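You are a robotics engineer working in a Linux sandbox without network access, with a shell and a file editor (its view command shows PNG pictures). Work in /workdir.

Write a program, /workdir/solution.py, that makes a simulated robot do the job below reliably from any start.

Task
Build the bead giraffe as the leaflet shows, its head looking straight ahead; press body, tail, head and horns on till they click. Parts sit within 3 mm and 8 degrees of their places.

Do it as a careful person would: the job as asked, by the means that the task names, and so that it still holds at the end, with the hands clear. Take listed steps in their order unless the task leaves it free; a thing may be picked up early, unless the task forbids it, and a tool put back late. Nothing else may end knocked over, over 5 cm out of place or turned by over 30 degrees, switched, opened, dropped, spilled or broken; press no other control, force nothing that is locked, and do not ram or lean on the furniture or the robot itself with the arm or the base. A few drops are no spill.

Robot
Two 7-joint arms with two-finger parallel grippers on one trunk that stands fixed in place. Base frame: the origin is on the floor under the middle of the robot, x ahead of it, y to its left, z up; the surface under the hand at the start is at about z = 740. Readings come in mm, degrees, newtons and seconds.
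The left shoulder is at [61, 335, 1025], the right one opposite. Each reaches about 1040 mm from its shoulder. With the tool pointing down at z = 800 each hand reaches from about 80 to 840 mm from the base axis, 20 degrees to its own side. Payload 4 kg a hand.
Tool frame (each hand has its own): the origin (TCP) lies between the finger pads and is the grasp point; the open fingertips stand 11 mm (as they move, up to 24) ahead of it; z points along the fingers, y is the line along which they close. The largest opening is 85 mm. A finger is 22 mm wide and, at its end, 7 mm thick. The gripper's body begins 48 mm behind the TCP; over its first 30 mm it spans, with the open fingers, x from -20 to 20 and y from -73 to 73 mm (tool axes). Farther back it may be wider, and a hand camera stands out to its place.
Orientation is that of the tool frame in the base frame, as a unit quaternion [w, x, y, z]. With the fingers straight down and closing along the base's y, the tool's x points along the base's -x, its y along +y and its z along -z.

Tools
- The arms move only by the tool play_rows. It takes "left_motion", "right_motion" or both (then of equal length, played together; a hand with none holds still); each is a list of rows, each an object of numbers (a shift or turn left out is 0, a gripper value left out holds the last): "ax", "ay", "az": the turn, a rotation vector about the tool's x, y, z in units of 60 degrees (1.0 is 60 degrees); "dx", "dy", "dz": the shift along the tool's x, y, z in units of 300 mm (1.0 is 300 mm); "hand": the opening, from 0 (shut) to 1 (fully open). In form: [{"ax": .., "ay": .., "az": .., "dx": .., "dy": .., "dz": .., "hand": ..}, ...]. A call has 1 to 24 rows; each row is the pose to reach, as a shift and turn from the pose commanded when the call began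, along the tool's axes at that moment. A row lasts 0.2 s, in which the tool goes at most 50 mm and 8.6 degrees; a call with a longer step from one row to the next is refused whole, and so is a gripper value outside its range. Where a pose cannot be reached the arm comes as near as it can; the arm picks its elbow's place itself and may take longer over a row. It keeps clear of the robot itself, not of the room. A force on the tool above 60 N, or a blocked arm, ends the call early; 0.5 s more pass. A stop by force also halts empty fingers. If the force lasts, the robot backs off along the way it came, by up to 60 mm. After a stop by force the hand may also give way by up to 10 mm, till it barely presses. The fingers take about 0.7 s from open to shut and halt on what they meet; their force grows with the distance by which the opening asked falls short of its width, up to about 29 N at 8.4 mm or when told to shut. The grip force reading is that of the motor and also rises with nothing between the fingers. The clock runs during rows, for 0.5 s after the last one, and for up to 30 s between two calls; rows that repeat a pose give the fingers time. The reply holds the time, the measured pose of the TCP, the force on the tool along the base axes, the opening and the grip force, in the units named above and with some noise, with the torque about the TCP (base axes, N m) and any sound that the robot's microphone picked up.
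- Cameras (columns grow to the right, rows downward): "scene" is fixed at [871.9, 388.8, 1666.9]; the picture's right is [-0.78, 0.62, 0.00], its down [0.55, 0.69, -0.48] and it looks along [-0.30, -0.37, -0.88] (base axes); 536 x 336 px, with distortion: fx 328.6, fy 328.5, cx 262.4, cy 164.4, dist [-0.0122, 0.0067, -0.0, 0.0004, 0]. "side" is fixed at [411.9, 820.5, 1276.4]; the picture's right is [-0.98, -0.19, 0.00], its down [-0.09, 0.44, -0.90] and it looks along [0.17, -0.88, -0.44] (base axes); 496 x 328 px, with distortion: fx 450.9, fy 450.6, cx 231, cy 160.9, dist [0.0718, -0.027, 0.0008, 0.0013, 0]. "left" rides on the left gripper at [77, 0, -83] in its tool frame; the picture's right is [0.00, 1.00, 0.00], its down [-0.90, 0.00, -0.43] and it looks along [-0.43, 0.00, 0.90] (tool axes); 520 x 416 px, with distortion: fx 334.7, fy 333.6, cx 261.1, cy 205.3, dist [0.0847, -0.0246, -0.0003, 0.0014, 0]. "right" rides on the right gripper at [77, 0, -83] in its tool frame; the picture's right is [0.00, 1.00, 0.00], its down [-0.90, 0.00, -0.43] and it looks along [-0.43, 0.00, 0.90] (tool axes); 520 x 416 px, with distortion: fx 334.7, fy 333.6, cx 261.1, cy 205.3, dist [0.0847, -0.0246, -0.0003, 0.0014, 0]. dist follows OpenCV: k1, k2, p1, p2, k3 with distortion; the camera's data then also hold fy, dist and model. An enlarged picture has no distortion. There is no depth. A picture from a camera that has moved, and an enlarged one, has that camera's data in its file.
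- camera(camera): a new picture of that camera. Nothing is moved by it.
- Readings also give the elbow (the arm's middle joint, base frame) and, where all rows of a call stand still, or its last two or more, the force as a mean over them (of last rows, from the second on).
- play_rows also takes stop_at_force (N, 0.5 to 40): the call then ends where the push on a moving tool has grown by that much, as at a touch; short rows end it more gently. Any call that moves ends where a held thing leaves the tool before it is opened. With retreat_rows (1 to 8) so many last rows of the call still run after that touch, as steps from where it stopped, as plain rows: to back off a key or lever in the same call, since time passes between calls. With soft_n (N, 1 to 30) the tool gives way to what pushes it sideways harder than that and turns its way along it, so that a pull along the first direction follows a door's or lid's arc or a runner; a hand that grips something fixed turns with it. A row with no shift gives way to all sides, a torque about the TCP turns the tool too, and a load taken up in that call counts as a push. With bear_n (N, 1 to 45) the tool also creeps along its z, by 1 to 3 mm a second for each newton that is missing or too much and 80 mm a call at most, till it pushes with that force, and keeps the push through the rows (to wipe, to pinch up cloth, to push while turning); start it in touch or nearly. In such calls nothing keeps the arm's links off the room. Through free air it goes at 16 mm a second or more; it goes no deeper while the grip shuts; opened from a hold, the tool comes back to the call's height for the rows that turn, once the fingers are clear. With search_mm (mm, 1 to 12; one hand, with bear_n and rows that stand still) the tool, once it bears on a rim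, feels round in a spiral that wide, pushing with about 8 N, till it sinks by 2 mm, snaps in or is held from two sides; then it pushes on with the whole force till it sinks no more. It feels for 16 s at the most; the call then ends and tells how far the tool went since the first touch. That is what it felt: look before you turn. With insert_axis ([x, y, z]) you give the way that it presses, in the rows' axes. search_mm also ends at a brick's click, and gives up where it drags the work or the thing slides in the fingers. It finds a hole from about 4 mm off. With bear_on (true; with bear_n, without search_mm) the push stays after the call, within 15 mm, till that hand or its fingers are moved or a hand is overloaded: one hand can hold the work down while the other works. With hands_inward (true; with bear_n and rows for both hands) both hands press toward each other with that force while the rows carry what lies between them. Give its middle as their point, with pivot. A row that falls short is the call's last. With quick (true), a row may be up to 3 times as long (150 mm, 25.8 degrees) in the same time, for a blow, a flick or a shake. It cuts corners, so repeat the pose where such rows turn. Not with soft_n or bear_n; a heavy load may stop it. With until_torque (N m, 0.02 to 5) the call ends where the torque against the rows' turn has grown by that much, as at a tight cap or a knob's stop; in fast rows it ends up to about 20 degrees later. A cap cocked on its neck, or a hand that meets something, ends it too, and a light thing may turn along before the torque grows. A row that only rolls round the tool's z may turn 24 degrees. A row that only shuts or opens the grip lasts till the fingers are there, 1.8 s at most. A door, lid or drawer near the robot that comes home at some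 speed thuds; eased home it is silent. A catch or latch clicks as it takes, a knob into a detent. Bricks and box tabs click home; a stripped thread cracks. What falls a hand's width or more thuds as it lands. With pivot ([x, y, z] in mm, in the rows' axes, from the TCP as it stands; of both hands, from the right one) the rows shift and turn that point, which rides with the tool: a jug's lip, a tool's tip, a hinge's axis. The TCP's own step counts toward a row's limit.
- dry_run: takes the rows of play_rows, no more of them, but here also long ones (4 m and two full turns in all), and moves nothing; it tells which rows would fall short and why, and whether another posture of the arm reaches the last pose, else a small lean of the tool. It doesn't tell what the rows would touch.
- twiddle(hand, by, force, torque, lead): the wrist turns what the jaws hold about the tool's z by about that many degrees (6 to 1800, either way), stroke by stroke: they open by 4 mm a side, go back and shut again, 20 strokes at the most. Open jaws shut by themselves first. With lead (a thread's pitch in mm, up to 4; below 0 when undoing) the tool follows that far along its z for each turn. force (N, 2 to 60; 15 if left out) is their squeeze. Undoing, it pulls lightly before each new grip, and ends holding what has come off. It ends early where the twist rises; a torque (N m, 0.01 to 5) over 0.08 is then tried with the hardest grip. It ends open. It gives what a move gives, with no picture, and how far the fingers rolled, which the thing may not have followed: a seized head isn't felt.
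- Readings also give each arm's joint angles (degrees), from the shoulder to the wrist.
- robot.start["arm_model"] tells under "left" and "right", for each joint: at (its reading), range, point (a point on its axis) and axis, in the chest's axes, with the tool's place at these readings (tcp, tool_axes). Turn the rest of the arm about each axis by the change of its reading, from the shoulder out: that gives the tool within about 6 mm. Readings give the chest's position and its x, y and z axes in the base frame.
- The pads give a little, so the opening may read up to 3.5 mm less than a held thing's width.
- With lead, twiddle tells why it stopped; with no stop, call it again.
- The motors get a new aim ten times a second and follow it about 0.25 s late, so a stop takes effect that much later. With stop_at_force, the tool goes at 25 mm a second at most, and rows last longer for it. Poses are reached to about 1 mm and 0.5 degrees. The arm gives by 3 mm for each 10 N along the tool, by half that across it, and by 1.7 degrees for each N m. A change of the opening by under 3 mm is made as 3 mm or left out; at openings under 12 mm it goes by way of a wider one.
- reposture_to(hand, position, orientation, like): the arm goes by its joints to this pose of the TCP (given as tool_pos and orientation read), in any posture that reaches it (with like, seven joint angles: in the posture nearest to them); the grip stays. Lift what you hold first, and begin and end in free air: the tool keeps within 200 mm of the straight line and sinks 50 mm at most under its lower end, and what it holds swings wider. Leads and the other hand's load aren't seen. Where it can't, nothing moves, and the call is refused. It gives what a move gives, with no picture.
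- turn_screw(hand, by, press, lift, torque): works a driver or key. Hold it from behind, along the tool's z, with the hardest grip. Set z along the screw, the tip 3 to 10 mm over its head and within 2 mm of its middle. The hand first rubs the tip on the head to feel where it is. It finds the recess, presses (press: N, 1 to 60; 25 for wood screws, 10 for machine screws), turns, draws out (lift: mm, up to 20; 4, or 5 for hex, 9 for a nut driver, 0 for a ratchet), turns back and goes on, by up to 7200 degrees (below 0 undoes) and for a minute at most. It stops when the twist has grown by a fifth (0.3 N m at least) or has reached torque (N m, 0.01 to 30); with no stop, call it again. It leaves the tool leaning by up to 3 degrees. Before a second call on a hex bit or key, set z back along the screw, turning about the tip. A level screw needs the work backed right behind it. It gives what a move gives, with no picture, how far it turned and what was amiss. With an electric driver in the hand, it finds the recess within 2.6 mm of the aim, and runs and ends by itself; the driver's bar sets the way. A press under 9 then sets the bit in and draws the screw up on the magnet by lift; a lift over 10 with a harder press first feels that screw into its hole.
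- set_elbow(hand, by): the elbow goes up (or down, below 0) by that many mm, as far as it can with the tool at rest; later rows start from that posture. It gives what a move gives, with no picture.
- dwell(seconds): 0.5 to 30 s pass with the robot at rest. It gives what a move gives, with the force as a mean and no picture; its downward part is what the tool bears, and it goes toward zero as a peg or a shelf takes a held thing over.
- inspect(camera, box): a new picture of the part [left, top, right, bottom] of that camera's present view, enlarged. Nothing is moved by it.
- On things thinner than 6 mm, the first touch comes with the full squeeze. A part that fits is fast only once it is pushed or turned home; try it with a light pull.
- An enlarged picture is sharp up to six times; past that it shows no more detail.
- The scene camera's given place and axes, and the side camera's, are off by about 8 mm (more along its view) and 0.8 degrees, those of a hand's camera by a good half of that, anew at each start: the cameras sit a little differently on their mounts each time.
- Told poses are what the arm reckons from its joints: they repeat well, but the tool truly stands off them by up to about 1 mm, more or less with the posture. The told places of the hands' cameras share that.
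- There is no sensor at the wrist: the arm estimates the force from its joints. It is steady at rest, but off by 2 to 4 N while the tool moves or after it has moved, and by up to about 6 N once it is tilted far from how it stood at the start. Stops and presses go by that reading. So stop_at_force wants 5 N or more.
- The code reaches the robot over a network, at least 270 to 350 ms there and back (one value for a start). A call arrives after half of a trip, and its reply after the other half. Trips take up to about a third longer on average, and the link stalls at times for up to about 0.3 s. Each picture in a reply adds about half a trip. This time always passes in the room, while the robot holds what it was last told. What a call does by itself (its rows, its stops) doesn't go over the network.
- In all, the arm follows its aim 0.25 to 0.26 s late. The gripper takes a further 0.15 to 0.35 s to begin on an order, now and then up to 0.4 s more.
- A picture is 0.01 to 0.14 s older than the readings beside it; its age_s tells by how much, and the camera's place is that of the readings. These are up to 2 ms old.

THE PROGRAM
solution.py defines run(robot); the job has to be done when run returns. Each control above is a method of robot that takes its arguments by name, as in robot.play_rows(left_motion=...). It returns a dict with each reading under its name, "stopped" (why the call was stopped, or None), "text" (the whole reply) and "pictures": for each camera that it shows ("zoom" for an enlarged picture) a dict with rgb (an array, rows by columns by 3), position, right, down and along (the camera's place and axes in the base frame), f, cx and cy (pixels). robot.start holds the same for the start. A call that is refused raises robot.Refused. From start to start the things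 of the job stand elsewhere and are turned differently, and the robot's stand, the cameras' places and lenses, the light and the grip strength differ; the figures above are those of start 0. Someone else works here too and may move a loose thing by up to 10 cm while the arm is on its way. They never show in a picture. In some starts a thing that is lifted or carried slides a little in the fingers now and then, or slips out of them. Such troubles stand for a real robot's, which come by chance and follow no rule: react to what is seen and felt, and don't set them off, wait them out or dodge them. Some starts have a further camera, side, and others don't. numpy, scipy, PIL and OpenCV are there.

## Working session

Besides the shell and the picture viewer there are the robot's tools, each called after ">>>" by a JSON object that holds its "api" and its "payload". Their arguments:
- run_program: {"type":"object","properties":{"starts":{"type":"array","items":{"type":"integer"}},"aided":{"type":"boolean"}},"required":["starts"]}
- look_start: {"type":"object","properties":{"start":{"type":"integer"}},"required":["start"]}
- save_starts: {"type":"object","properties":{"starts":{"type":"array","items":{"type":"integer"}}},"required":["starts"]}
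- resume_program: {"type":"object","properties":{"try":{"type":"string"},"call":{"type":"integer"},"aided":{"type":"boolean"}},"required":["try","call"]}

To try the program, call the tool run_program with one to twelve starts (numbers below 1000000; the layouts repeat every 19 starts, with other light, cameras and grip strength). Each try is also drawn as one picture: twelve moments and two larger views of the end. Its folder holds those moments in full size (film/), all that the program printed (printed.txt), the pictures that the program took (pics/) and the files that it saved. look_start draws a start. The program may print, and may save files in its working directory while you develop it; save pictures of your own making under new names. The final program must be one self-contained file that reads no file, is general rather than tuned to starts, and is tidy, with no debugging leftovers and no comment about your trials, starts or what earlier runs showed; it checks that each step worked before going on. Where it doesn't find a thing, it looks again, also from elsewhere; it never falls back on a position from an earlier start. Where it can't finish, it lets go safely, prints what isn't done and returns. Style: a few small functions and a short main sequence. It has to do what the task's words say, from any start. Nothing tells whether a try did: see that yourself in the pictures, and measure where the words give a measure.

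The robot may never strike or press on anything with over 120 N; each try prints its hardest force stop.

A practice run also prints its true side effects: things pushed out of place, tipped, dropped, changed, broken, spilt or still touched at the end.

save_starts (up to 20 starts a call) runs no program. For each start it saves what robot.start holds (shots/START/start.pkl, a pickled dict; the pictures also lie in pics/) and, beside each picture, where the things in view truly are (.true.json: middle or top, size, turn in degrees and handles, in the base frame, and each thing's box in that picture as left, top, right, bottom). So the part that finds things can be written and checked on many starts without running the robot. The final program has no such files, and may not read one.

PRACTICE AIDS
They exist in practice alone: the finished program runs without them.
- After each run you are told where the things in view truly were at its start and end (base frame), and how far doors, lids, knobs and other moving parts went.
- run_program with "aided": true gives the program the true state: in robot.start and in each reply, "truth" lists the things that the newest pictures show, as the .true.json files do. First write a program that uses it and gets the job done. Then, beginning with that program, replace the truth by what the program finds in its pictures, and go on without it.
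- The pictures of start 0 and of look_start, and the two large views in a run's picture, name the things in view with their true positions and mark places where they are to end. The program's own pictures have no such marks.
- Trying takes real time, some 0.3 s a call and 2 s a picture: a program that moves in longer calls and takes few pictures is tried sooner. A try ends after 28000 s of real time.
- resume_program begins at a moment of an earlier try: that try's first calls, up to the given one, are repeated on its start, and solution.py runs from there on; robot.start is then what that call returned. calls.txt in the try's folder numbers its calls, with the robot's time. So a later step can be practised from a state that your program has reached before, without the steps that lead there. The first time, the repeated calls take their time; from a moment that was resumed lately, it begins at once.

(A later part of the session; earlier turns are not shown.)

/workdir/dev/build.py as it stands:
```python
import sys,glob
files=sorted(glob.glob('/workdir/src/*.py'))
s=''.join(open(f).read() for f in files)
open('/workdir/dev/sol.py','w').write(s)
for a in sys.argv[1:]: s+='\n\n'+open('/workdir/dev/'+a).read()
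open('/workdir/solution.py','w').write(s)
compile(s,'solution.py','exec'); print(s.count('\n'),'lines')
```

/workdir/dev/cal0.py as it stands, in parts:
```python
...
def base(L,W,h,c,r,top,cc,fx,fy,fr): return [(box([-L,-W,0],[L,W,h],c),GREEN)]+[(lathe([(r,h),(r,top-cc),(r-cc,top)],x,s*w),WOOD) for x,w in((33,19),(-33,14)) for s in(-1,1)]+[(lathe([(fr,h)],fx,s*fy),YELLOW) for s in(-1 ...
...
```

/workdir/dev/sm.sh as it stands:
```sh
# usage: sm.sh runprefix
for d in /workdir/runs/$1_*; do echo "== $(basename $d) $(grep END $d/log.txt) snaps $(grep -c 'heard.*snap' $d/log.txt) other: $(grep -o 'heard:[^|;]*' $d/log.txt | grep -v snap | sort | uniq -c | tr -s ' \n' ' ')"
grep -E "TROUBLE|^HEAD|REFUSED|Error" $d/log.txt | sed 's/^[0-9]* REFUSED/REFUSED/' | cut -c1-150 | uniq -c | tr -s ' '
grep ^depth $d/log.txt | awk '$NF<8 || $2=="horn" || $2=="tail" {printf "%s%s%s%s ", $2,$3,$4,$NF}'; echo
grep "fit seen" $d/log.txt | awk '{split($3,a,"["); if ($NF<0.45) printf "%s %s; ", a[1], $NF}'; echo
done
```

```bash
cd /workdir; cat src/80_skills* src/90_main*
```

```text
# ---------------------------------------------------------------- handling parts

ON_TABLE = (8, 8, 0.02, 0.02, 0.02, 15)
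NUDGES = [(0, 0), (0, 0), (0.8, 0), (-0.8, 0), (0, 0.9), (0, -0.9), (0.9, 0.9), (-0.9, -0.9), (0.9, -0.9), (-0.9, 0.9), (1.7, 0), (-1.7, 0)]
SLIDES, TWISTS = (0, 2.5, -2.5, 5, -5, 7.5, -7.5), (0, 7, -7, 15, -15, 25, -25, 36, -36)


def span(thing):
    return 2 * np.linalg.norm(thing.corners() - thing.centre, axis=1).max()


def pick(world, move):
    """Checks from close by where the part is, grips it and lifts it."""
    arm, grip = world.use(move.arm), move.grip
    part, around = move.part.at(move.take @ inverse(grip.pose)), world.around(move.part)
    room = clearance(move.take, hand_skin(grip.width + PLAY), around, 9)[0]
    arm.spread(grip.width + PLAY + 2 * max(room - 4, 0))
    arm.tried.append(move.take)
    if not arm.travel(move.take @ pose(-HOVER * Z), [move.take]):
        raise Trouble(f'there is no way to the {part.kind}', look=False)
    view = arm.zoom(part.centre, span(part) + 25)
    seen = fit(part, [view], (6, 4, *FINE), ON_TABLE, others=[view.fingers, *around])
    if match(seen, [view], around) < 0.35 or np.linalg.norm(seen.centre - part.centre) > 6:
        raise Trouble(f'the {part.kind} is not where it was', None if part.kind == 'base' else part.centre)
    take = seen.pose @ grip.pose
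    arm.glide(take @ pose(-24 * Z))
    if arm.feel(take, 8, 4) > 2.5:
        arm.glide(take @ pose(-HOVER * Z))
        raise Trouble(f'the fingers met something near the {part.kind}', part.centre)
    arm.grip(0)
    if not -5 < arm.opening - grip.width < 3:
        arm.grip(grip.width + PLAY + 4)
        arm.glide(take @ pose(-HOVER * Z))
        raise Trouble(f'the {part.kind} was missed', part.centre)
    miss = (inverse(arm.pose) @ take)[:3, 3] * (1, 0, 1)
    arm.load, arm.source, arm.width = part.at(pose(miss) @ inverse(grip.pose)), take, arm.opening
    world.remove(move.part)
    arm.glide(shifted(take, 25 * Z), 10)


def let_go(arm):
    arm.load = None
    arm.grip(arm.opening + PLAY + 3)


def set_down(world, arm, puts):
    """Lowers the held part until it stands, at the first of these poses of the hand that can be reached, and leaves it there."""
    for put in puts:
        if arm.travel(shifted(put, 25 * Z), [put, put @ pose(-HOVER * Z)]):
            break
        arm.tried.append(put)
    else:
        raise Trouble(f'there is no way to set the {arm.load.kind} down', look=False)
    arm.glide(shifted(put, 14 * Z), 10)
    arm.feel(shifted(put, -2.5 * Z), 6, 1.5)
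    part = arm.held(arm.pose)
    arm.glide(arm.pose)
    let_go(arm)
    world.add(part)
    arm.glide(arm.aim @ pose(-HOVER * Z), 15)


def put_back(world, arm):
    """Sets the held part down where it came from, or else wherever it can be."""
    part, grip = arm.held(arm.source), Grip(inverse(arm.load.pose), arm.opening)
    elsewhere = (put for stance in STANCES[part.kind] for _, put in placer(world, part, stance)(arm, grip))
    set_down(world, arm, itertools.chain([arm.source], elsewhere))


def shift(world, move):
    pick(world, move)
    set_down(world, move.arm, [move.put])


def seating(world, arm, step, near):
    """The hand's pose near a given one in which the held part would be home."""
    goal = world.giraffe.pose @ pose(step.seat)
    if arm.load.kind in SMALL:
        held = (near @ arm.load.pose)[:3, :3]
        goal[:3, :3] = turn(swing(held[:, 2], goal[:3, 2])) @ held
    return goal @ inverse(arm.load.pose)


def raised(world, T, height):
    return shifted(T, height * world.giraffe.pose[:3, 2])


def lookouts(world, arm, step, home):
    """Poses above the seat, beginning with those from which the camera sees the part's mates past part and fingers."""
    mates = apply(world.giraffe.pose, step.mates)
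    points = np.concatenate([mates + 6 * axis for axis in (X, Y, -X, -Y, 0 * Z)])
    away = unit((mates.mean(0) - point(home, arm.mount[:3, 3])) * (1, 1, 0))
    poses = [shifted(raised(world, home, step.entry + up), back * away)
             for up, back in sorted(itertools.product((22, 32, 45), (0, 12, 25, 40, 60, 80)), key=sum)]
    return sorted(poses, key=lambda T: -in_sight(points, point(T, arm.mount[:3, 3]), [arm.held(T), arm.fingers(T)]).sum())


def showcases(world, arm, step, home):
    """Poses near the seat, beginning with those in which the camera sees nothing but the table behind the held part."""
    def clutter(T):
        eye, points = point(T, arm.mount[:3, 3]), apply(T, rim)
        return 1 - in_sight(eye + 8 * (points - eye), eye, things).mean() + np.linalg.norm(T[:3, 3] - home[:3, 3]) / 2000

    rim = arm.load.skin(12)[:, :3]
    rim, things = rim + 6 * unit(rim - arm.load.centre), world.things()
    offsets = [(0, 0, 35), (0, 0, 80)] + [turn(heading * Z) @ (far, 0, 50) for far in (50, 90) for heading in ROUND[::3]]
    return sorted((shifted(raised(world, home, step.entry), offset) for offset in offsets), key=clutter)


def sight_load(world, arm, step):
    """Measures how the part lies in the fingers, most closely where it meets its mates; its height is found by touch."""
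    def fitted(part, reaches, slide=0, twist=0, focus=None):
        part = part.at(moved(part.pose, np.r_[slide, 0, 0, 0, twist, 0], part.centre, axes))
        part = fit(part, [view], reaches, (1, 1, 0.02, 0.7, 2, 0.7), axes, [view.fingers, world.giraffe], focus)
        part.score = match(part, [view]) - abs(slide) / 200 - abs(twist) / 500
        return part

    held = arm.held(arm.pose)
    view = arm.zoom(held.centre, span(held) + 22)
    axes = np.c_[np.cross(arm.pose[:3, 1], Z), arm.pose[:3, 1], Z]
    still = fitted(held, (4, *FINE))
    slid = max((fitted(held, FINE[:3], slide, twist) for slide in SLIDES for twist in TWISTS), key=lambda part: part.score)
    seen = fitted(slid if slid.score > still.score + 0.1 else still, FINE, focus=np.subtract(step.mates, step.seat) - step.entry * Z)
    if seen.score > DOUBTFUL:
        arm.load = seen.at(inverse(arm.pose) @ seen.pose)
    if seen.score <= DOUBTFUL or angle(seen.pose[:3, 2], held.pose[:3, 2]) > 13:
        raise Trouble(f'the {held.kind} has slid in the fingers', arm.source[:3, 3])


def sight_giraffe(world, arm, focus):
    """Measures where the giraffe is, most closely near some of its points."""
    places = apply(world.giraffe.pose, focus)
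    wide = arm.zoom(places.mean(0) - 25 * Z, 170)
    hiding = [wide.fingers] + ([arm.held(arm.pose)] if arm.load else [])
    giraffe = fit(world.giraffe, [wide], COARSE + FINE[:3], (8, 8, 0.02, 0.02, 0.02, 2), others=hiding + world.around(world.giraffe))
    if match(giraffe, [wide], hiding) < DOUBTFUL:
        raise Trouble('the giraffe is not where it was')
    near = arm.zoom(apply(giraffe.pose, focus).mean(0), 50 + np.ptp(places, axis=0).max())
    world.giraffe = fit(giraffe, [near], FINE, (2, 2, 0.02, 0.02, 0.02, 0.5), others=hiding, focus=focus)


def approach(world, arm, step):
    """Carries the held part low toward the giraffe and up to its place; returns the hand's pose in which it would be home."""
    way = (world.giraffe.centre - arm.aim[:3, 3]) * (1, 1, 0)
    if np.linalg.norm(way) > 240:
        arm.visit([shifted(arm.aim, way - 190 * unit(way) + up * Z) for up in (0, 30, 60)])
    for _, home in mountings(world, arm, step, arm.load, Grip(inverse(arm.load.pose), arm.opening + 2))[:4]:
        if arm.travel(raised(world, home, step.entry + 35), [raised(world, home, step.entry - 9)]):
            return home
        arm.tried.append(raised(world, home, step.entry))
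    raise Trouble(f'there is no way to bring the {step.kind} to its place', look=False)


def line_up(world, arm, step, home):
    """Looks at the held part and at its mates; returns the hand's pose in which the part would be home."""
    arm.visit(showcases(world, arm, step, home))
    sight_load(world, arm, step)
    arm.visit(lookouts(world, arm, step, seating(world, arm, step, home)), 5)
    sight_giraffe(world, arm, step.mates)
    return seating(world, arm, step, home)


def engage(world, arm, step):
    """Lowers the held part onto its rods or into its hole; returns the hand's pose for the part being home."""
    home, depth = approach(world, arm, step), 8 if step.press else 11
    for along, across in NUDGES:
        home = line_up(world, arm, step, home)
        aim = shifted(home, along * unit(np.cross(home[:3, 1], Z)) + across * home[:3, 1])
        rim = raised(world, aim, step.entry)[2, 3]
        arm.glide(raised(world, aim, step.entry + 20), 15)
        arm.glide(raised(world, aim, step.entry + 7), 8)
        arm.feel(raised(world, aim, step.entry - depth), 6, 1)
        early = arm.pose[2, 3] - rim
        if step is HEAD and early < 1:  # its socket is snug from the mouth on
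            arm.push(8, rim - 5)
        log('depth', step.kind, (along, across), round(-early, 1), round(rim - arm.pose[2, 3], 1))
        if rim - arm.pose[2, 3] > (2.5 if step is HEAD else depth - 3):
            return aim
        arm.load = arm.load.at(shifted(arm.load.pose, -0.9 * (early + 0.3) * aim[2, :3]))
        arm.glide(raised(world, aim, step.entry + 20), 10)
    raise Trouble(f'the {step.kind} would not go on', arm.source[:3, 3])


def lowest_release(world, arm, step, home):
    """How far above its seat a bead has to be let go for the hand to stay clear."""
    heights = np.arange(step.entry - 11, 0.5, -2.0)
    gaps = clearance([raised(world, home, height) for height in heights], hand_skin(arm.opening + PLAY + 3), world.obstacles(), 5)
    return heights[max(np.minimum.accumulate(gaps > 3).sum() - 1, 0)]


def mount(world, step, move):
    """Fetches a part, puts it on as far as it goes easily, and lets go of it."""
    arm, world.clicked = move.arm, False
    pick(world, move)
    home = engage(world, arm, step)
    if step is HEAD:
        arm.push(20, home[2, 3] - 1)
    elif step.press:
        arm.feel(home, 10, 2)
    else:
        arm.feel(raised(world, home, lowest_release(world, arm, step, home)), 12, 5)
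    arm.glide(arm.pose)
    let_go(arm)
    world.record(world.built + [step])
    arm.glide(raised(world, home, step.entry + 25), 15)


def pressings(world, arm, top):
    """The hand's poses in which the shut fingertips touch a place from above, the best first."""
    leans = [0 * X] + [turn(heading * Z) @ (lean * X) for heading in ROUND[::3] for lean in (8, 16)]
    poses = np.array([pose(top, hand_frame(spin, lean)) @ pose(-fingertip(0) * Z) for spin in ROUND for lean in leans])

    def nearness(poses):
        gaps = clearance(poses + pose(6 * Z) - pose(), hand_skin(0, pads=False), world.obstacles(), 20)
        return np.where(gaps > 6, 6 * ramp(gaps, 20, 0) ** 2, np.inf)

    return ranked(effort(world, arm, poses, 0, 0) + angle(poses[:, :3, 2], -Z) / 10, poses, nearness, len(poses))


def press(world, arm, step):
    """Presses a part home with the shut fingertips."""
    top = point(world.giraffe.pose, np.add(step.seat, step.press))
    arm.spread(0)
    for _, touch in pressings(world, arm, top)[:8]:
        arm.tried.append(touch)
        if arm.travel(shifted(touch, 30 * Z), [touch]):
            break
    else:
        raise Trouble(f'there is no way to press the {step.kind}', look=False)
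    sight_giraffe(world, arm, [np.add(step.seat, step.press)])
    touch = shifted(touch, point(world.giraffe.pose, np.add(step.seat, step.press)) - top)
    arm.glide(shifted(touch, 13 * Z), 8)
    arm.feel(shifted(touch, -4 * Z), 6, 1)
    log('touch', arm.pose[:3, 3] - touch[:3, 3])
    arm.push(48, touch[2, 3] - 3)
    log('touch', arm.pose[:3, 3] - touch[:3, 3], arm.read('contact_force'))
    arm.glide(shifted(touch, 30 * Z), 10)


def viewpoints(arm, part, rest):
    """Poses from which the hand's camera sees a part past the rest of the giraffe, the best first."""
    def cost(T):
        eye = point(T, arm.mount[:3, 3])
        return arm.strain(T) + abs(angle(eye - part.centre, Z) - 40) / 100 - in_sight(part.skin()[:, :3], eye, [rest]).mean()

    frames = [arm.leaning(spin, lean, part.centre) for spin in range(0, 360, 45) for lean in (0, 20, 40)]
    return sorted((arm.viewpoint(R, part.centre, 230, 12) for R in frames), key=cost)


def in_place(world, arm, step):
    """Whether the camera finds a step's part at its seat, from where it is or from elsewhere."""
    rest = world.model([other for other in world.built if other is not step])
    part = Thing(step.kind, rest.pose @ pose(step.seat))

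    def seen():
        view = arm.zoom(part.centre, span(part) + 30)
        found = fit(part, [view], (5, 4, *FINE), (1.5, 1.5, 0.5, 0.3, 0.3, 1), others=[view.fingers, rest])
        return match(found, [view], [rest]) > 0.3

    places = iter(viewpoints(arm, part, rest))
    return seen() or any(arm.visit(places) and seen() for _ in range(3))


def check_head(world):
    """Measures from three sides whether the head looks straight ahead."""
    body, seat = world.model(STEPS[:STEPS.index(HEAD)]), pose(HEAD.seat)
    head = Thing('head', body.pose @ seat)
    views = world.orbit(world.busy, head.centre - 60 * Z, 200, 290, [(20, 14, 0), (110, 14, 0), (200, 14, 0)])
    body = fit(body, views, COARSE + FINE, ON_TABLE, others=[head])
    head = fit(head.at(body.pose @ seat), views, COARSE + FINE, (2, 2, 1, 0.1, 0.1, 15), others=[body])
    aside = turn_of((inverse(body.pose) @ head.pose)[:3, :3])[2]
    log('HEAD', len(views), round(match(body, views, [head]), 2), round(match(head, views), 2), inverse(body.pose @ seat)[:3] @ head.pose[:, 3], round(aside, 1))
    for view in views: overlay(view, [body, head])
    if len(views) < 2 or match(head, views) < DOUBTFUL:
        raise Trouble('the head was not seen well')
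    if abs(aside) > 8:
        raise Trouble(f'the head looks {abs(aside):.0f} degrees aside', look=False)


# ---------------------------------------------------------------- the job

def upright(part):
    return abs(part.pose[2, 2]) > 0.9999 if part.kind in BEADS else part.pose[2, 2] > 0.9999


def make_way(world, parts):
    """Shifts one of the parts, or else something that hems the first of them in."""
    move = next(filter(None, (plan_shift(world, part) for part in parts)), None)
    if not move or move.cost > 3:
        near = [thing for thing in world.around(parts[0])
                if thing.kind not in world.fixed and parts[0].distance(thing.skin()[:, :3]).min() < 35]
        move = min(filter(None, [move] + [plan_shift(world, thing) for thing in near]), key=lambda move: move.cost, default=None)
    if not move:
        raise Trouble(f'no grasp was found for the {parts[0].kind}', parts[0].centre)
    shift(world, move)


def next_move(world, step):
    """The move that mounts a part for this step; parts are stood up or freed first where need be."""
    for attempt in range(5):
        parts = [thing for thing in world.loose if thing.kind == step.kind]
        if not parts:
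            raise Trouble(f'no {step.kind} is in sight')
        parts.sort(key=lambda part: (not upright(part), np.linalg.norm(part.centre - world.giraffe.centre)))
        for part in parts:
            if part.kind in PEGS or upright(part):
                move = plan_mount(world, step, part)
                if move.cost < 4 + 3 * attempt:
                    return move
        make_way(world, parts)
    raise Trouble(f'no good grasp was found for the {step.kind}', parts[0].centre)


def firm(world):
    """Whether the base lies flat and is borne wherever parts are pressed on."""
    points = apply(world.giraffe.pose, list(itertools.product((-48, 44), (-15, 15), (0,))))
    return upright(world.giraffe) and np.abs(floor_under(points, world.supports[:1]) - points[:, 2]).max() < 2


def prepare(world):
    """Finds everything, and makes the base stand firm."""
    if not world.calibrated:
        world.look_over()
    for _ in range(3):
        if firm(world):
            return
        make_way(world, [world.giraffe])
        world.look_at_giraffe()
    raise Trouble('the base does not stand firm')


def steps(world):
    """The leaflet's steps, with the horns in the order that leaves the easier way to the second one."""
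    def hindrance(order):
        trial = copy.copy(world)
        trial.record(world.built + order[:1])
        return min((plan_mount(trial, order[1], horn).cost for horn in horns), default=0)

    yield from STEPS[:-2]
    horns = [thing for thing in world.loose if thing.kind == 'horn']
    horns += [horn.at(place) for horn in horns for place in free_places(world, horn, *STANCES['horn'])[0][:1]]
    yield from min(STEPS[-2:], STEPS[:-3:-1], key=hindrance)


def build(world, step):
    """Puts a step's part on, presses it home if it has to click, and checks that it sits."""
    if step not in world.built and world.missing()[step.kind] and in_place(world, world.busy, step):
        world.record(world.built + [step])  # it has dropped into place
    if step not in world.built:
        mount(world, step, next_move(world, step))
    if step.press and not world.clicked:
        press(world, world.busy, step)
    if not in_place(world, world.busy, step):
        world.record(world.built[:-1])
        world.look_again()
        if not world.missing()[step.kind]:
            raise Trouble(f'the {step.kind} came off again', look=False)
        world.record(world.built + [step])
        raise Trouble(f'the {step.kind} was not seen to sit', look=False)
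    if step.press and not world.clicked:
        raise Trouble(f'the {step.kind} did not click', look=False)


def empty_hands(world):
    """Puts back what a hand still holds."""
    for arm in world.arms:
        if arm.load:
            arm.width = 0
            arm.grip(0)
            if arm.opening > 2:
                arm.park(afresh=True)
                put_back(world, arm)
        arm.load = None


def recover(world, trouble):
    empty_hands(world)
    if not trouble.look:
        world.busy.park(afresh=True)
    if trouble.look and world.calibrated:
        if trouble.place is not None and world.giraffe:
            world.look_closer(trouble.place, 260)
        if trouble.place is None or world.missing() or not world.giraffe:
            world.look_again()


def persist(world, task, *arguments):
    """Tries a task a few times, looking again after each setback; returns the last one if none of the tries worked."""
    trouble = None
    for _ in range(6):
        try:
            if trouble:
                recover(world, trouble)
            task(world, *arguments)
        except Trouble as setback:
            trouble = setback
            log('TROUBLE', trouble)
        else:
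            for arm in world.arms:
                arm.tried.clear()
            return None
    return trouble


def withdraw(world):
    empty_hands(world)
    for arm in sorted(world.arms, key=lambda arm: arm is not world.busy):
        arm.park()


def assemble(world):
    """Builds the giraffe as far as it can; yields what is amiss."""
    trouble = persist(world, prepare)
    if not trouble:
        for step in steps(world):
            trouble = persist(world, build, step)
            if step not in world.built:
                break
            if trouble:
                yield trouble
        else:
            yield persist(world, check_head)
            return
    yield trouble
    yield 'not put on: ' + ', '.join(step.kind for step in STEPS if step not in world.built)


def run(robot):
    world = World(robot)
    faults = [*assemble(world), persist(world, withdraw)]
    print('; '.join(f'Not done: {fault}' for fault in faults if fault) or 'The giraffe is built.')
```

```bash
cd /workdir; bash dev/sm.sh 039; tail -60 runs/039_start42/log.txt | cut -c1-260
```

```text
== 039_start37 END real 1468 cpu 101 MB 285 snaps 5 other: 
 1 HEAD 3 0.64 0.48 [-0.3 0.2 0.8] 0.7
leg(0,0)2.1 body(0,0)7.9 tail(0,0)0.1 tail(0,0)8.0 head(0,0)-0.4 head(0,0)6.4 horn(0,0)7.2 horn(0,0)7.1 

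== 039_start38 END real 1368 cpu 102 MB 285 snaps 5 other: 
 1 HEAD 3 0.58 0.51 [-0. -0.2 0.5] 0.2
body(0,0)7.9 tail(0,0)7.9 head(0,0)6.0 horn(0,0)7.6 horn(0,0)7.8 

== 039_start39 END real 1513 cpu 123 MB 285 snaps 5 other: 
 1 HEAD 3 0.58 0.55 [-0. -0.4 0.3] -0.9
leg(0,0)1.6 body(0,0)7.8 tail(0,0)0.6 tail(0,0)0.7 tail(0.8,0)7.5 head(0,0)5.8 horn(0,0)8.1 horn(0,0)0.2 horn(0,0)0.3 horn(0.8,0)-0.4 horn(-0.8,0)0.5 horn(0,0.9)0.7 horn(0,-0.9)-0.0 horn(0.9,0.9)0.5 horn(-0.9,-0.9)0.2 horn(0.9,-0.9)7.6 

== 039_start40 END real 1616 cpu 114 MB 281 snaps 5 other: 
 1 HEAD 3 0.66 0.58 [ 0.2 -0.7 0.6] -0.4
tail(0,0)7.6 head(0,0)5.8 horn(0,0)7.9 horn(0,0)-1.2 horn(0,0)8.3 
yellow 0.38; 
== 039_start41 END real 1538 cpu 132 MB 285 snaps 5 other: 
 1 TROUBLE the horn was missed
 1 HEAD 3 0.63 0.5 [0. 0.6 0.7] -0.3
body(0,0)7.5 tail(0,0)1.8 tail(0,0)0.5 tail(0.8,0)0.2 tail(-0.8,0)8.0 head(0,0)5.4 horn(0,0)7.9 horn(0,0)-2.0 horn(0,0)7.7 
yellow 0.42; 
== 039_start42 END real 949 cpu 46 MB 285 snaps 0 other: 
 1 TROUBLE the hoof slipped
 2 TROUBLE the left arm was stopped: stopped in row 5 (left hand): the force on the tool passed its limit at 70 N (the readings are from after the stop);
 1 TROUBLE the left arm was stopped: stopped in row 5 (left hand): the force on the tool passed its limit at 66 N (the readings are from after the stop);
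 1 TROUBLE the left arm was stopped: stopped in row 5 (left hand): the force on the tool passed its limit at 70 N (the readings are from after the stop);
 1 TROUBLE the left arm was stopped: stopped in row 5 (left hand): the force on the tool passed its limit at 72 N (the readings are from after the stop);
 1 TROUBLE the left arm was stopped: stopped in row 5 (left hand): the force on the tool passed its limit at 70 N (the readings are from after the stop);
 1 TROUBLE the left arm was stopped: stopped in row 5 (left hand): the force on the tool passed its limit at 72 N (the readings are from after the stop);
 1 TROUBLE the left arm was stopped: stopped in row 5 (left hand): the force on the tool passed its limit at 67 N (the readings are from after the stop);
 1 TROUBLE the left arm was stopped: stopped in row 5 (left hand): the force on the tool passed its limit at 69 N (the readings are from after the stop);
 1 TROUBLE the left arm was stopped: stopped in row 5 (left hand): the force on the tool passed its limit at 71 N (the readings are from after the stop);
 1 TROUBLE the left arm was stopped: stopped in row 5 (left hand): the force on the tool passed its limit at 69 N (the readings are from after the stop);


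298 t570 put_back>set_down>glide l 7 [474.7 270.4 804.6] F [-3.1  1.9  3.4] o 5.9 J-16,41,-36,110,36,42,-63 stopped in row 5 (left hand): the force on the tool passed its limit at 70 N (the readings are from after the stop); the commanded pose is now the measu
TROUBLE the left arm was stopped: stopped in row 5 (left hand): the force on the tool passed its limit at 70 N (the readings are from after the stop); the commanded pose is now the measured one
299 t572 recover>empty_hands>grip l 3 [474.7 270.4 804.6] F [-3.1  1.9  3.5] o 5.9 J-16,41,-36,110,36,42,-63 
301 t577 empty_hands>park>travel l 20 [ 423.4  340.1 1053.6] F [-0.4  0.8 -2.4] o 5.9 J-51,20,-68,94,19,80,12 
302 t580 empty_hands>park>travel l 14 [ 342.9  443.  1054.1] F [-1.3  1.2 -1.2] o 5.9 J-86,33,-103,103,34,89,87 
303 reposture_to recover>empty_hands>park 
305 t587 put_back>set_down>travel l 20 [ 468.3  279.3 1055.5] F [-2.1  0.6 -1.5] o 5.9 J-30,22,-52,87,17,80,-39 
306 t590 put_back>set_down>travel l 15 [475.1 269.6 804.7] F [-6.6  1.5 24.6] o 5.9 J-16,41,-36,109,36,42,-63 
307 t592 put_back>set_down>glide l 7 [476.2 269.9 804.4] F [-2.3  1.   2.3] o 5.9 J-16,40,-36,110,35,41,-63 stopped in row 5 (left hand): the force on the tool passed its limit at 72 N (the readings are from after the stop); the commanded pose is now the measu
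TROUBLE the left arm was stopped: stopped in row 5 (left hand): the force on the tool passed its limit at 72 N (the readings are from after the stop); the commanded pose is now the measured one
CHECKPOINT 307 2 hoof
308 t594 withdraw>empty_hands>grip l 3 [476.3 270.  804.4] F [-2.7  1.2  3.8] o 5.9 J-16,40,-36,110,35,41,-63 
310 t599 empty_hands>park>travel l 20 [ 424.3  339.2 1054.3] F [-1.  -0.1 -1.9] o 5.9 J-50,19,-66,94,18,79,13 
311 t602 empty_hands>park>travel l 14 [ 343.5  442.6 1055.1] F [-1.7  1.3 -3.1] o 5.9 J-86,32,-103,103,33,88,88 
312 reposture_to withdraw>empty_hands>park 
314 t609 put_back>set_down>travel l 20 [ 467.9  278.8 1055.6] F [-2.2 -0.1 -1.9] o 5.9 J-30,22,-52,87,17,80,-39 
315 t612 put_back>set_down>travel l 15 [475.1 269.1 804.5] F [-6.4  2.6 26.9] o 5.9 J-16,41,-36,109,36,42,-63 
316 t614 put_back>set_down>glide l 7 [476.2 270.  804.5] F [-3.2  1.2  3.4] o 5.9 J-16,40,-36,110,35,41,-62 stopped in row 5 (left hand): the force on the tool passed its limit at 70 N (the readings are from after the stop); the commanded pose is now the measu
TROUBLE the left arm was stopped: stopped in row 5 (left hand): the force on the tool passed its limit at 70 N (the readings are from after the stop); the commanded pose is now the measured one
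317 t616 recover>empty_hands>grip l 3 [476.3 270.1 804.5] F [-3.1  1.1  3.1] o 5.9 J-16,40,-36,110,35,41,-62 
319 t621 empty_hands>park>travel l 20 [ 423.7  339.  1054.3] F [-1.6  0.8 -2.4] o 5.9 J-50,19,-66,94,18,79,13 
320 t624 empty_hands>park>travel l 14 [ 342.9  442.5 1054.7] F [ 0.3  0.  -2.4] o 5.9 J-86,32,-103,103,33,88,88 
321 reposture_to recover>empty_hands>park 
323 t631 put_back>set_down>travel l 20 [ 469.5  279.1 1054.3] F [-1.   0.9 -1. ] o 5.9 J-29,22,-52,87,18,80,-39 
324 t634 put_back>set_down>travel l 15 [474.6 270.3 804.5] F [-9.2  1.  26. ] o 5.9 J-16,41,-36,109,35,41,-63 
325 t636 put_back>set_down>glide l 7 [475.4 270.4 804.4] F [-1.4  0.2  1.9] o 5.9 J-16,40,-36,110,36,41,-64 stopped in row 5 (left hand): the force on the tool passed its limit at 72 N (the readings are from after the stop); the commanded pose is now the measu
TROUBLE the left arm was stopped: stopped in row 5 (left hand): the force on the tool passed its limit at 72 N (the readings are from after the stop); the commanded pose is now the measured one
326 t638 recover>empty_hands>grip l 3 [475.4 270.4 804.4] F [-2.   0.5  3.9] o 5.9 J-16,40,-36,110,36,41,-64 
328 t643 empty_hands>park>travel l 20 [ 423.6  339.8 1054.6] F [-0.4 -0.7 -1.6] o 5.9 J-51,19,-67,94,19,80,12 
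329 t647 empty_hands>park>travel l 14 [ 344.   442.8 1054.7] F [-0.8  0.8 -2.3] o 5.9 J-86,33,-103,103,33,88,88 
330 reposture_to recover>empty_hands>park 
332 t653 put_back>set_down>travel l 20 [ 469.6  278.9 1055.2] F [-1.1  1.5 -1.5] o 5.9 J-28,22,-51,86,17,80,-39 
333 t657 put_back>set_down>travel l 15 [476.6 269.7 804.6] F [-7.2  3.2 26.9] o 5.9 J-17,41,-37,110,36,41,-64 
334 t658 put_back>set_down>glide l 7 [477.5 270.2 804.5] F [-2.7  1.7  2.8] o 5.9 J-16,40,-36,110,36,41,-63 stopped in row 5 (left hand): the force on the tool passed its limit at 67 N (the readings are from after the stop); the commanded pose is now the measu
TROUBLE the left arm was stopped: stopped in row 5 (left hand): the force on the tool passed its limit at 67 N (the readings are from after the stop); the commanded pose is now the measured one
335 t660 recover>empty_hands>grip l 3 [477.6 270.1 804.5] F [-2.2  1.8  0.4] o 5.9 J-16,40,-36,110,36,41,-63 
337 t665 empty_hands>park>travel l 20 [ 424.7  339.7 1054.4] F [-0.2  0.1 -1.2] o 5.9 J-52,19,-68,94,19,79,12 
338 t669 empty_hands>park>travel l 14 [ 343.2  442.8 1054.9] F [-2.2  0.6 -1.3] o 5.9 J-86,33,-103,103,34,89,87 
339 reposture_to recover>empty_hands>park 
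341 t675 put_back>set_down>travel l 20 [ 469.1  278.6 1056.1] F [-0.7  0.  -1.9] o 5.9 J-30,22,-52,87,17,80,-39 
342 t679 put_back>set_down>travel l 15 [475.1 269.9 804.5] F [-7.4  2.3 26.2] o 5.9 J-16,40,-36,109,35,41,-63 
343 t680 put_back>set_down>glide l 7 [475.7 270.3 804.6] F [-2.4  0.5  1.9] o 5.9 J-16,41,-36,110,36,41,-63 stopped in row 5 (left hand): the force on the tool passed its limit at 69 N (the readings are from after the stop); the commanded pose is now the measu
TROUBLE the left arm was stopped: stopped in row 5 (left hand): the force on the tool passed its limit at 69 N (the readings are from after the stop); the commanded pose is now the measured one
344 t682 recover>empty_hands>grip l 3 [475.8 270.3 804.6] F [-2.9  0.8  2.7] o 5.9 J-16,41,-36,110,36,42,-63 
346 t687 empty_hands>park>travel l 20 [ 424.7  339.4 1054.1] F [-1.  -0.5 -1.5] o 5.9 J-50,20,-67,94,19,80,11 
347 t691 empty_hands>park>travel l 14 [ 343.5  442.2 1054.2] F [-1.5 -0.1 -1.7] o 5.9 J-86,33,-103,103,34,89,87 
348 reposture_to recover>empty_hands>park 
350 t697 put_back>set_down>travel l 20 [ 468.4  278.1 1055.7] F [-0.8  0.6 -1.6] o 5.9 J-29,22,-52,87,17,80,-39 
351 t701 put_back>set_down>travel l 15 [475.2 268.4 804.4] F [-6.6  0.5 24.7] o 5.9 J-16,41,-36,110,35,41,-63 
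352 t702 put_back>set_down>glide l 7 [476.2 268.4 804.5] F [-1.9 -1.1  1.8] o 5.9 J-16,40,-36,110,35,41,-62 stopped in row 5 (left hand): the force on the tool passed its limit at 71 N (the readings are from after the stop); the commanded pose is now the measu
TROUBLE the left arm was stopped: stopped in row 5 (left hand): the force on the tool passed its limit at 71 N (the readings are from after the stop); the commanded pose is now the measured one
353 t704 recover>empty_hands>grip l 3 [476.3 268.6 804.5] F [-1.5 -1.7  0.4] o 5.9 J-16,40,-36,110,35,41,-62 
355 t709 empty_hands>park>travel l 20 [ 424.4  338.2 1054.5] F [-0.7 -0.8 -2.5] o 5.9 J-50,19,-66,94,19,80,12 
356 t712 empty_hands>park>travel l 14 [ 343.4  443.  1054.7] F [-1.4  0.8 -1.5] o 5.9 J-86,32,-102,103,32,88,89 
357 reposture_to recover>empty_hands>park 
359 t719 put_back>set_down>travel l 20 [ 469.2  279.7 1055.7] F [ 0.9 -0.6 -1.6] o 5.9 J-29,22,-52,86,17,80,-39 
360 t723 put_back>set_down>travel l 15 [475.2 269.  804.4] F [-7.3  2.6 26.6] o 5.9 J-16,41,-36,109,35,42,-63 
361 t725 put_back>set_down>glide l 7 [475.6 269.  804.4] F [-3.4  0.2  3.4] o 5.9 J-16,40,-35,110,35,41,-63 stopped in row 5 (left hand): the force on the tool passed its limit at 69 N (the readings are from after the stop); the commanded pose is now the measu
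TROUBLE the left arm was stopped: stopped in row 5 (left hand): the force on the tool passed its limit at 69 N (the readings are from after the stop); the commanded pose is now the measured one
END real 949 cpu 46 MB 285
```

View /workdir/runs/039_start42/film.png

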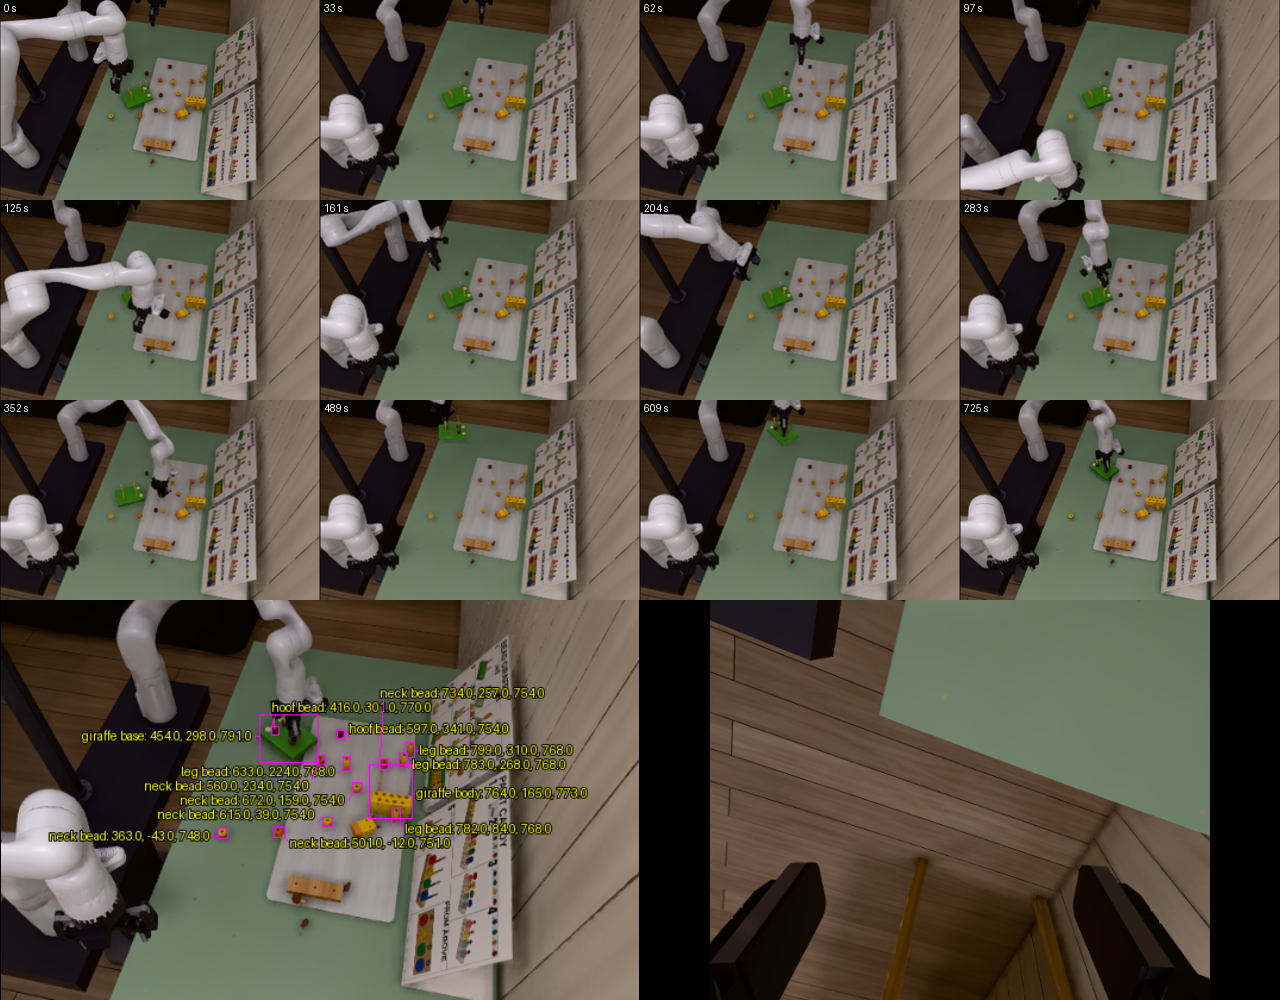

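```bash
cd /workdir; grep -n "slipped" runs/039_start42/log.txt; awk '/slipped/{print NR}' runs/039_start42/log.txt | head -1 | xargs -I{} awk -v n={} 'NR>n-22 && NR<n+14' runs/039_start42/log.txt | cut -c1-240; cat dev/h.py dev/m1.py
```

```text
447:TROUBLE the hoof slipped
  fit fitted hoof[348.4 123.1 892.5] y90.3 t0.1 s0.75 moved [-0.3  0.2  0. ] [-0.1 -0.   0. ] match 0.02
  fit fitted hoof[348.7 123.2 892.5] y90.3 t7.1 s0.75 moved [-0.1  0.3  0. ] [-0.1 -0.  -0. ] match 0.03
  fit fitted hoof[348.3 122.9 892.5] y90.3 t7.0 s0.75 moved [-0.4 -0.   0. ] [ 0. -0. -0.] match 0.06
  fit fitted hoof[348.7 123.  892.5] y90.3 t15.0 s0.75 moved [-0.1  0.1  0. ] [ 0. -0. -0.] match 0.04
  fit fitted hoof[348.5 122.8 892.5] y90.3 t15.0 s0.75 moved [-0.2 -0.1 -0. ] [ 0. -0.  0.] match 0.06
  fit fitted hoof[348.7 123.2 892.5] y90.3 t25.0 s0.75 moved [-0.   0.2  0. ] [-0. -0.  0.] match 0.01
  fit fitted hoof[348.7 122.1 892.5] y90.3 t25.4 s0.75 moved [-0.  -0.8 -0. ] [ 0.4  0.  -0. ] match 0.11
  fit fitted hoof[348.9 122.8 892.5] y90.3 t36.0 s0.75 moved [ 0.2 -0.1 -0. ] [-0. -0.  0.] match 0.02
  fit fitted hoof[348.8 122.4 892.5] y90.3 t36.2 s0.75 moved [ 0.  -0.5 -0. ] [ 0.2 -0.   0. ] match 0.16
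  fit fitted hoof[349.2 131.5 892.5] y90.3 t0.4 s0.58 moved [ 0.1  0.2 -0. ] [-0.1 -0.  -0. ] match 0.60
LOAD hoof 254 mouth [ 1.  -0.5  0. ] turn [-0.   0.4 -0. ] m 0.60
256 t471 line_up>visit>travel l 8 [383.6  93.4 893.6] F [-1.4  1.   0.4] o 19.6 J-7,44,-70,106,46,65,9 
257 inspect sight_giraffe>zoom>zoom 
  fit sight_giraffe base[420.   98.5 750. ] y29.8 t0.0 s0.00 moved [ 0.3 -0.7 -0. ] [ 0.   0.  -0.3] match 0.71
258 inspect sight_giraffe>zoom>zoom 
  fit sight_giraffe base[420.   98.5 750. ] y29.7 t0.0 s0.00 moved [ 0. -0. -0.] [-0. -0. -0.] match 0.83
259 t473 mount>engage>glide l 2 [384.   93.5 881.4] F [-1.1 -0.6  0.2] o 19.6 J-6,45,-69,107,47,64,8 
260 t475 mount>engage>glide l 6 [384.6  93.3 868.5] F [-1.6 -0.6  0.4] o 19.6 J-6,46,-68,108,49,62,8 
261 t480 mount>engage>feel l 21 [384.2  93.4 851.2] F [-1.7  0.4  0.2] o 19.6 J-4,47,-66,110,51,60,6 
depth hoof (0, 0) 10.4 10.4
262 t482 build>mount>feel l 13 [384.8  93.4 833.5] F [-1.3  1.5  1. ] o 5.9 J-4,49,-64,110,53,58,4 stopped in row 7 (left hand): the held thing left the tool; the commanded pose is now the measured one
TROUBLE the hoof slipped
263 t484 recover>empty_hands>grip l 3 [384.8  93.4 833.5] F [-1.5  1.2  0.5] o 5.9 J-4,49,-64,110,53,58,4 
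265 t490 empty_hands>park>travel l 20 [ 355.2  346.4 1055. ] F [-0.5  0.8 -1.9] o 5.9 J-64,42,-112,104,39,96,53 
266 t491 empty_hands>park>travel l 5 [ 343.3  443.1 1054.7] F [ 0.2  0.5 -2.1] o 5.9 J-76,48,-115,103,44,102,69 
267 reposture_to recover>empty_hands>park 
269 t499 put_back>set_down>travel l 20 [ 468.6  279.5 1055.4] F [-1.5  0.3 -3.3] o 5.9 J-29,22,-52,87,18,80,-39 
270 t503 put_back>set_down>travel l 15 [477.7 270.  804.7] F [-2.9  1.7 26.7] o 5.9 J-17,41,-37,110,36,41,-64 
271 t505 put_back>set_down>glide l 7 [478.5 269.9 804.6] F [-2.8  0.4  3. ] o 5.9 J-16,40,-36,110,36,40,-63 stopped in row 5 (left hand): the force on the tool passed its limit at 70 N (the readings are from after the stop); the commanded p
TROUBLE the left arm was stopped: stopped in row 5 (left hand): the force on the tool passed its limit at 70 N (the readings are from after the stop); the commanded pose is now the measured one
272 t506 recover>empty_hands>grip l 3 [478.6 270.  804.6] F [-2.6 -0.3  1.6] o 5.9 J-16,40,-36,110,36,41,-63 
274 t511 empty_hands>park>travel l 20 [ 425.1  339.8 1053.9] F [-0.1  1.9 -1.7] o 5.9 J-51,20,-68,94,19,79,12 
275 t515 empty_hands>park>travel l 14 [ 343.5  442.5 1055.9] F [-0.7 -0.2 -2.2] o 5.9 J-86,33,-104,103,34,89,87 
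276 reposture_to recover>empty_hands>park 
278 t521 put_back>set_down>travel l 20 [ 468.7  279.1 1055.2] F [ 0.4  0.5 -2.3] o 5.9 J-29,21,-52,87,17,80,-39 
import pickle, sys, time, os, traceback
np.set_printoptions(precision=1, suppress=True, linewidth=200)
cv2.setNumThreads(1)
LOG = None
def log(*a):
    global LOG
    LOG = LOG or open('log.txt', 'w')
    print(*a, file=LOG, flush=True)
class Proxy:
    def __init__(s, robot, n=0):
        s.robot, s.n, s.start, s.Refused, s.last = robot, n, robot.start, robot.Refused, robot.start
    def __getattr__(s, name):
        def f(**k):
            st = [x.name for x in traceback.extract_stack()[:-1] if x.name not in ('call', 'follow', 'picture', '<listcomp>', '<genexpr>', 'spied')]
            st = st[st.index('run') + 1:] if 'run' in st else st
            try: r = getattr(s.robot, name)(**k)
            except s.Refused as e:
                s.n += 1; log(s.n, 'REFUSED', name, '>'.join(st[-3:]), e); raise
            s.n += 1
            if name == 'play_rows':
                side = 'left' if 'left_motion' in k else 'right'
                extra = [l for l in r['text'].split('\n') if l and not l.startswith(('time', 'left_', 'right_', 'chest', 'truth', 'left joints', 'right joints'))]
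                log(s.n, 't%.0f' % r['time'], '>'.join(st[-3:]), side[0], len(k[side + '_motion']), np.array(r[side + '_tool_pos']), 'F', np.array(r[side + '_contact_force']), 'o', r[side + '_opening'], 'J' + ','.join('%.0f' % q for q in r[side + '_joint angles']), '|'.join(e for e in extra if not e.startswith('stops so far'))[:260])
                s.last = r
            elif name == 'dry_run':
                if 'fall short' in r['text']: log(s.n, 'dry', '>'.join(st[-3:]), r['text'][:200].replace('\n', ' '))
            else: log(s.n, name, '>'.join(st[-3:]), r['text'][:0])
            if r.get('truth'): s.truth = r['truth']
            return r
        return f
def pack(t):
    if t is None: return None
    return (t.kind, t.pose, t.score, None if t.shape is SHAPES.get(t.kind) else [(s.points, s.colour, s.lathed, s.normal, s.weight, s.fur) for s in t.shape])
def unpack(d):
    if d is None: return None
    t = Thing(d[0], d[1], d[3] and [Solid(*s) for s in d[3]]); t.score = d[2]; return t
ARM_KEYS = 'offset aim readings mount lens correction white source tried width'.split()
def save(world, tag):
    n = world.arms[0].robot.n
    d = dict(n=n, tag=tag, furniture=list(map(pack, world.furniture)), giraffe=pack(world.giraffe), loose=list(map(pack, world.loose)),
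             built=[STEPS.index(s) for s in world.built], misc={k: getattr(world, k) for k in ('fixed', 'clicked', 'calibrated')}, busy=world.arms.index(world.busy), start={k: v for k, v in START.items() if k != 'truth'},
             arms=[{**{k: getattr(a, k) for k in ARM_KEYS}, 'load': pack(a.load), 'reading': {k: v for k, v in a.reading.items() if k != 'pictures'}} for a in world.arms])
    pickle.dump(d, open(f'cp{n}.pkl', 'wb')); log('CHECKPOINT', n, tag)
def restore(robot, path):
    global START
    d = pickle.load(open(path, 'rb')); START = d['start']
    p = Proxy(robot, d['n']) if robot else Proxy(type('R', (), dict(start=START, Refused=Exception)), d['n'])
    p.start = START; w = World(p)
    w.furniture, w.giraffe, w.loose = list(map(unpack, d['furniture'])), unpack(d['giraffe']), list(map(unpack, d['loose']))
    w.built = [STEPS[i] for i in d['built']]; w.__dict__.update(d.get('misc', dict(calibrated=True))); w.busy = w.arms[d.get('busy', 1)]
    for a, s in zip(w.arms, d['arms']):
        a.__dict__.update(s); a.load = unpack(s['load'])
    return w
def fresh(robot):
    global START
    START = robot.start
    return World(Proxy(robot))
def tilt(t): return angle(t.pose[:3, 2], Z)
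def yaw(t): return np.degrees(np.arctan2(t.pose[1, 0], t.pose[0, 0]))
def show(t): return f'{t.kind}{t.centre} y{yaw(t):.1f} t{tilt(t):.1f} s{t.score:.2f}'
def desc(m):
    if not m or not m.arm: return 'NONE'
    G = m.grip.pose; mid = point(G, [0, 0, fingertip(m.grip.width)])
    return f"{m.arm.side[0]} c{m.cost:.1f} w{m.grip.width:.0f} tip{mid} lean{angle(m.take[:3,2],-Z):.0f}/{angle(m.put[:3,2],-Z):.0f} b{angle(point(G,m.arm.mount[:3,3]),Z):.0f} {show(m.part)}"
def overlay(view, things, others=(), name=''):
    im = np.clip(view.rgb * 1.3 / view.arm.white, 0, 255).astype(np.uint8)
    for t in things:
        E = edges_of(t, view, 1.5, others)
        for p, o, s, w in zip(view.project(E.place)[0], E.offset, E.strength, E.weight):
            if w > 0: cv2.circle(im, (int(round(p[0])), int(round(p[1]))), 1, (0, 0, 255) if s > .3 and abs(o) < .6 else (255, 0, 255), -1)
    os.makedirs('ov', exist_ok=True)
    cv2.imwrite(f'ov/{view.n:04d}{name}.jpg', im[..., ::-1])
_picture = Arm.picture
def picture(self, box):
    v = _picture(self, box); v.n = self.robot.n; return v
Arm.picture = picture
_fit = fit
def fit(thing, views, reaches, *a, **k):
    t = _fit(thing, views, reaches, *a, **k)
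    caller = sys._getframe(1).f_code.co_name
    if len(views) == 1 and caller not in ('judged', '<lambda>', '<genexpr>', '<listcomp>', 'find_base'):
        others = k.get('others', a[2] if len(a) > 2 else ())
        d = inverse(thing.pose) @ t.pose
        log('  fit', caller, show(t), 'moved', (t.centre - thing.centre).round(2), turn_of(t.pose[:3, :3] @ thing.pose[:3, :3].T), 'match %.2f' % match(t, views, others))
        overlay(views[0], [t], others)
    return t
def spy(name, after=None):
    f = globals()[name]
    def spied(*a, **k):
        t = time.process_time(); r = f(*a, **k)
        if after: log('  ' + name, 'cpu%.0f' % (time.process_time() - t), after(r, *a))
        return r
    globals()[name] = spied
spy('plan_mount', lambda r, *a: desc(r))
spy('plan_shift', lambda r, *a: desc(r))
def report(world):
    log('giraffe', show(world.giraffe), 'missing', dict(world.missing()))
    for t in world.loose: log('   ', show(t))
    for a in world.arms: log(a.side, a.offset, a.correction[:3, 3], turn_of(a.correction[:3, :3]).round(2))
_persist = persist
def persist(world, task, *a):
    if task is build and a[0] in world.built: return None
    if task is prepare and world.built: return None
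    if task is build and len(world.built) >= UNTIL: return Trouble('stop')
    r = _persist(world, task, *a)
    if task in (build, prepare) and world.giraffe: save(world, f'{len(world.built)} {a[0].kind if a else "prepared"}')
    return r
_take_stock = World.take_stock
def take_stock(self, views):
    _take_stock(self, views); report(self); save(self, 'looked')
World.take_stock = take_stock
_look_closer = World.look_closer
def look_closer(self, place, size=130):
    before = list(self.loose); _look_closer(self, place, size)
    log('CLOSER', place, size, 'out', [show(t) for t in before if t not in self.loose], 'in', [show(t) for t in self.loose if t not in before])
World.look_closer = look_closer
def run(robot):
    t0 = time.time()
    world = restore(robot, RESUME) if RESUME else fresh(robot)
    try:
        faults = [*assemble(world), persist(world, withdraw)]
        print('; '.join(f'Not done: {fault}' for fault in faults if fault) or 'The giraffe is built.')
    except Exception:
        log(traceback.format_exc()); print(traceback.format_exc()[-300:])
    import resource
    log('END real', round(time.time() - t0), 'cpu', round(time.process_time()), 'MB', resource.getrusage(0).ru_maxrss // 1000)
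def true_of(arm, t):
    c = point(t.pose, [0, 0, 72.5]) if t.kind == 'body' else t.centre
    near = [x for x in getattr(arm.robot, '__dict__', {}).get('truth', []) if np.linalg.norm(np.array(x['centre']) - c) < 15]
    return near and (np.array(near[0]['centre']) - c, near[0]['tilt'], near[0]['yaw'])
_zoom = Arm.zoom
def zoom(self, target, size):
    self.last = _zoom(self, target, size); return self.last
Arm.zoom = zoom
_sight_load = sight_load
def sight_load(world, arm, step):
    before = arm.load
    try: _sight_load(world, arm, step)
    finally:
        v = arm.last; H = arm.pose; ax = np.c_[np.cross(H[:3, 1], Z), H[:3, 1], Z]
        mouth = (np.subtract(step.mates, step.seat) - step.entry * Z).mean(0)
        tb, ta = true_of(arm, before.at(H @ before.pose)), true_of(arm, arm.held(H))
        log('LOAD', step.kind, v.n, 'mouth', ((point(H @ arm.load.pose, mouth) - point(H @ before.pose, mouth)) @ ax).round(1),
            'turn', (turn_of((H @ arm.load.pose)[:3, :3] @ (H @ before.pose)[:3, :3].T) @ ax).round(1), 'm %.2f' % match(arm.held(H), [v]),
            *(('true-before', tb[0] @ ax, 'after', ta[0] @ ax, 'tilt', tb[1], 'est %.1f' % tilt(arm.held(H))) if tb and ta else ()))
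        os.makedirs('dump', exist_ok=True)
        pickle.dump(dict(rgb=v.rgb, told=v.told, f=v.f, centre=v.centre, H=H, opening=arm.opening, white=arm.white, correction=arm.correction, offset=arm.offset, before=pack(before), after=pack(arm.load),
                         giraffe=pack(world.giraffe), step=STEPS.index(step), truth=tb), open(f'dump/{v.n:04d}.pkl', 'wb'))
RESUME, UNTIL = None, 19
```

```bash
cd /workdir; cp -r src src_039; cat dev/ed.py; cat dev/mk.sh; grep -n CHECKPOINT runs/039_start42/log.txt | head
```

```text
def sub(path, old, new, n=1):
    path='/workdir/src/'+path
    s=open(path).read(); assert s.count(old)==n, (path, old[:60], s.count(old))
    open(path,'w').write(s.replace(old,new))
def block(path, start, end, new):
    """replace from the line starting with start up to (not including) end"""
    path='/workdir/src/'+path
    s=open(path).read(); i=s.index(start); j=s.index(end,i+1) if end else len(s)
    open(path,'w').write(s[:i]+new+s[j:])
# usage: mk.sh [rundir call] [until]
cd /workdir
if [ -n "$2" ]; then echo "RESUME, UNTIL = '/workdir/runs/$1/cp$2.pkl', ${3:-19}" > dev/m1.py; else echo "RESUME, UNTIL = None, ${1:-19}" > dev/m1.py; fi
python3 dev/build.py h.py m1.py
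138:CHECKPOINT 156 looked
163:CHECKPOINT 183 0 prepared
261:CHECKPOINT 213 1 hoof
356:CHECKPOINT 239 2 hoof
488:CHECKPOINT 307 2 hoof
```

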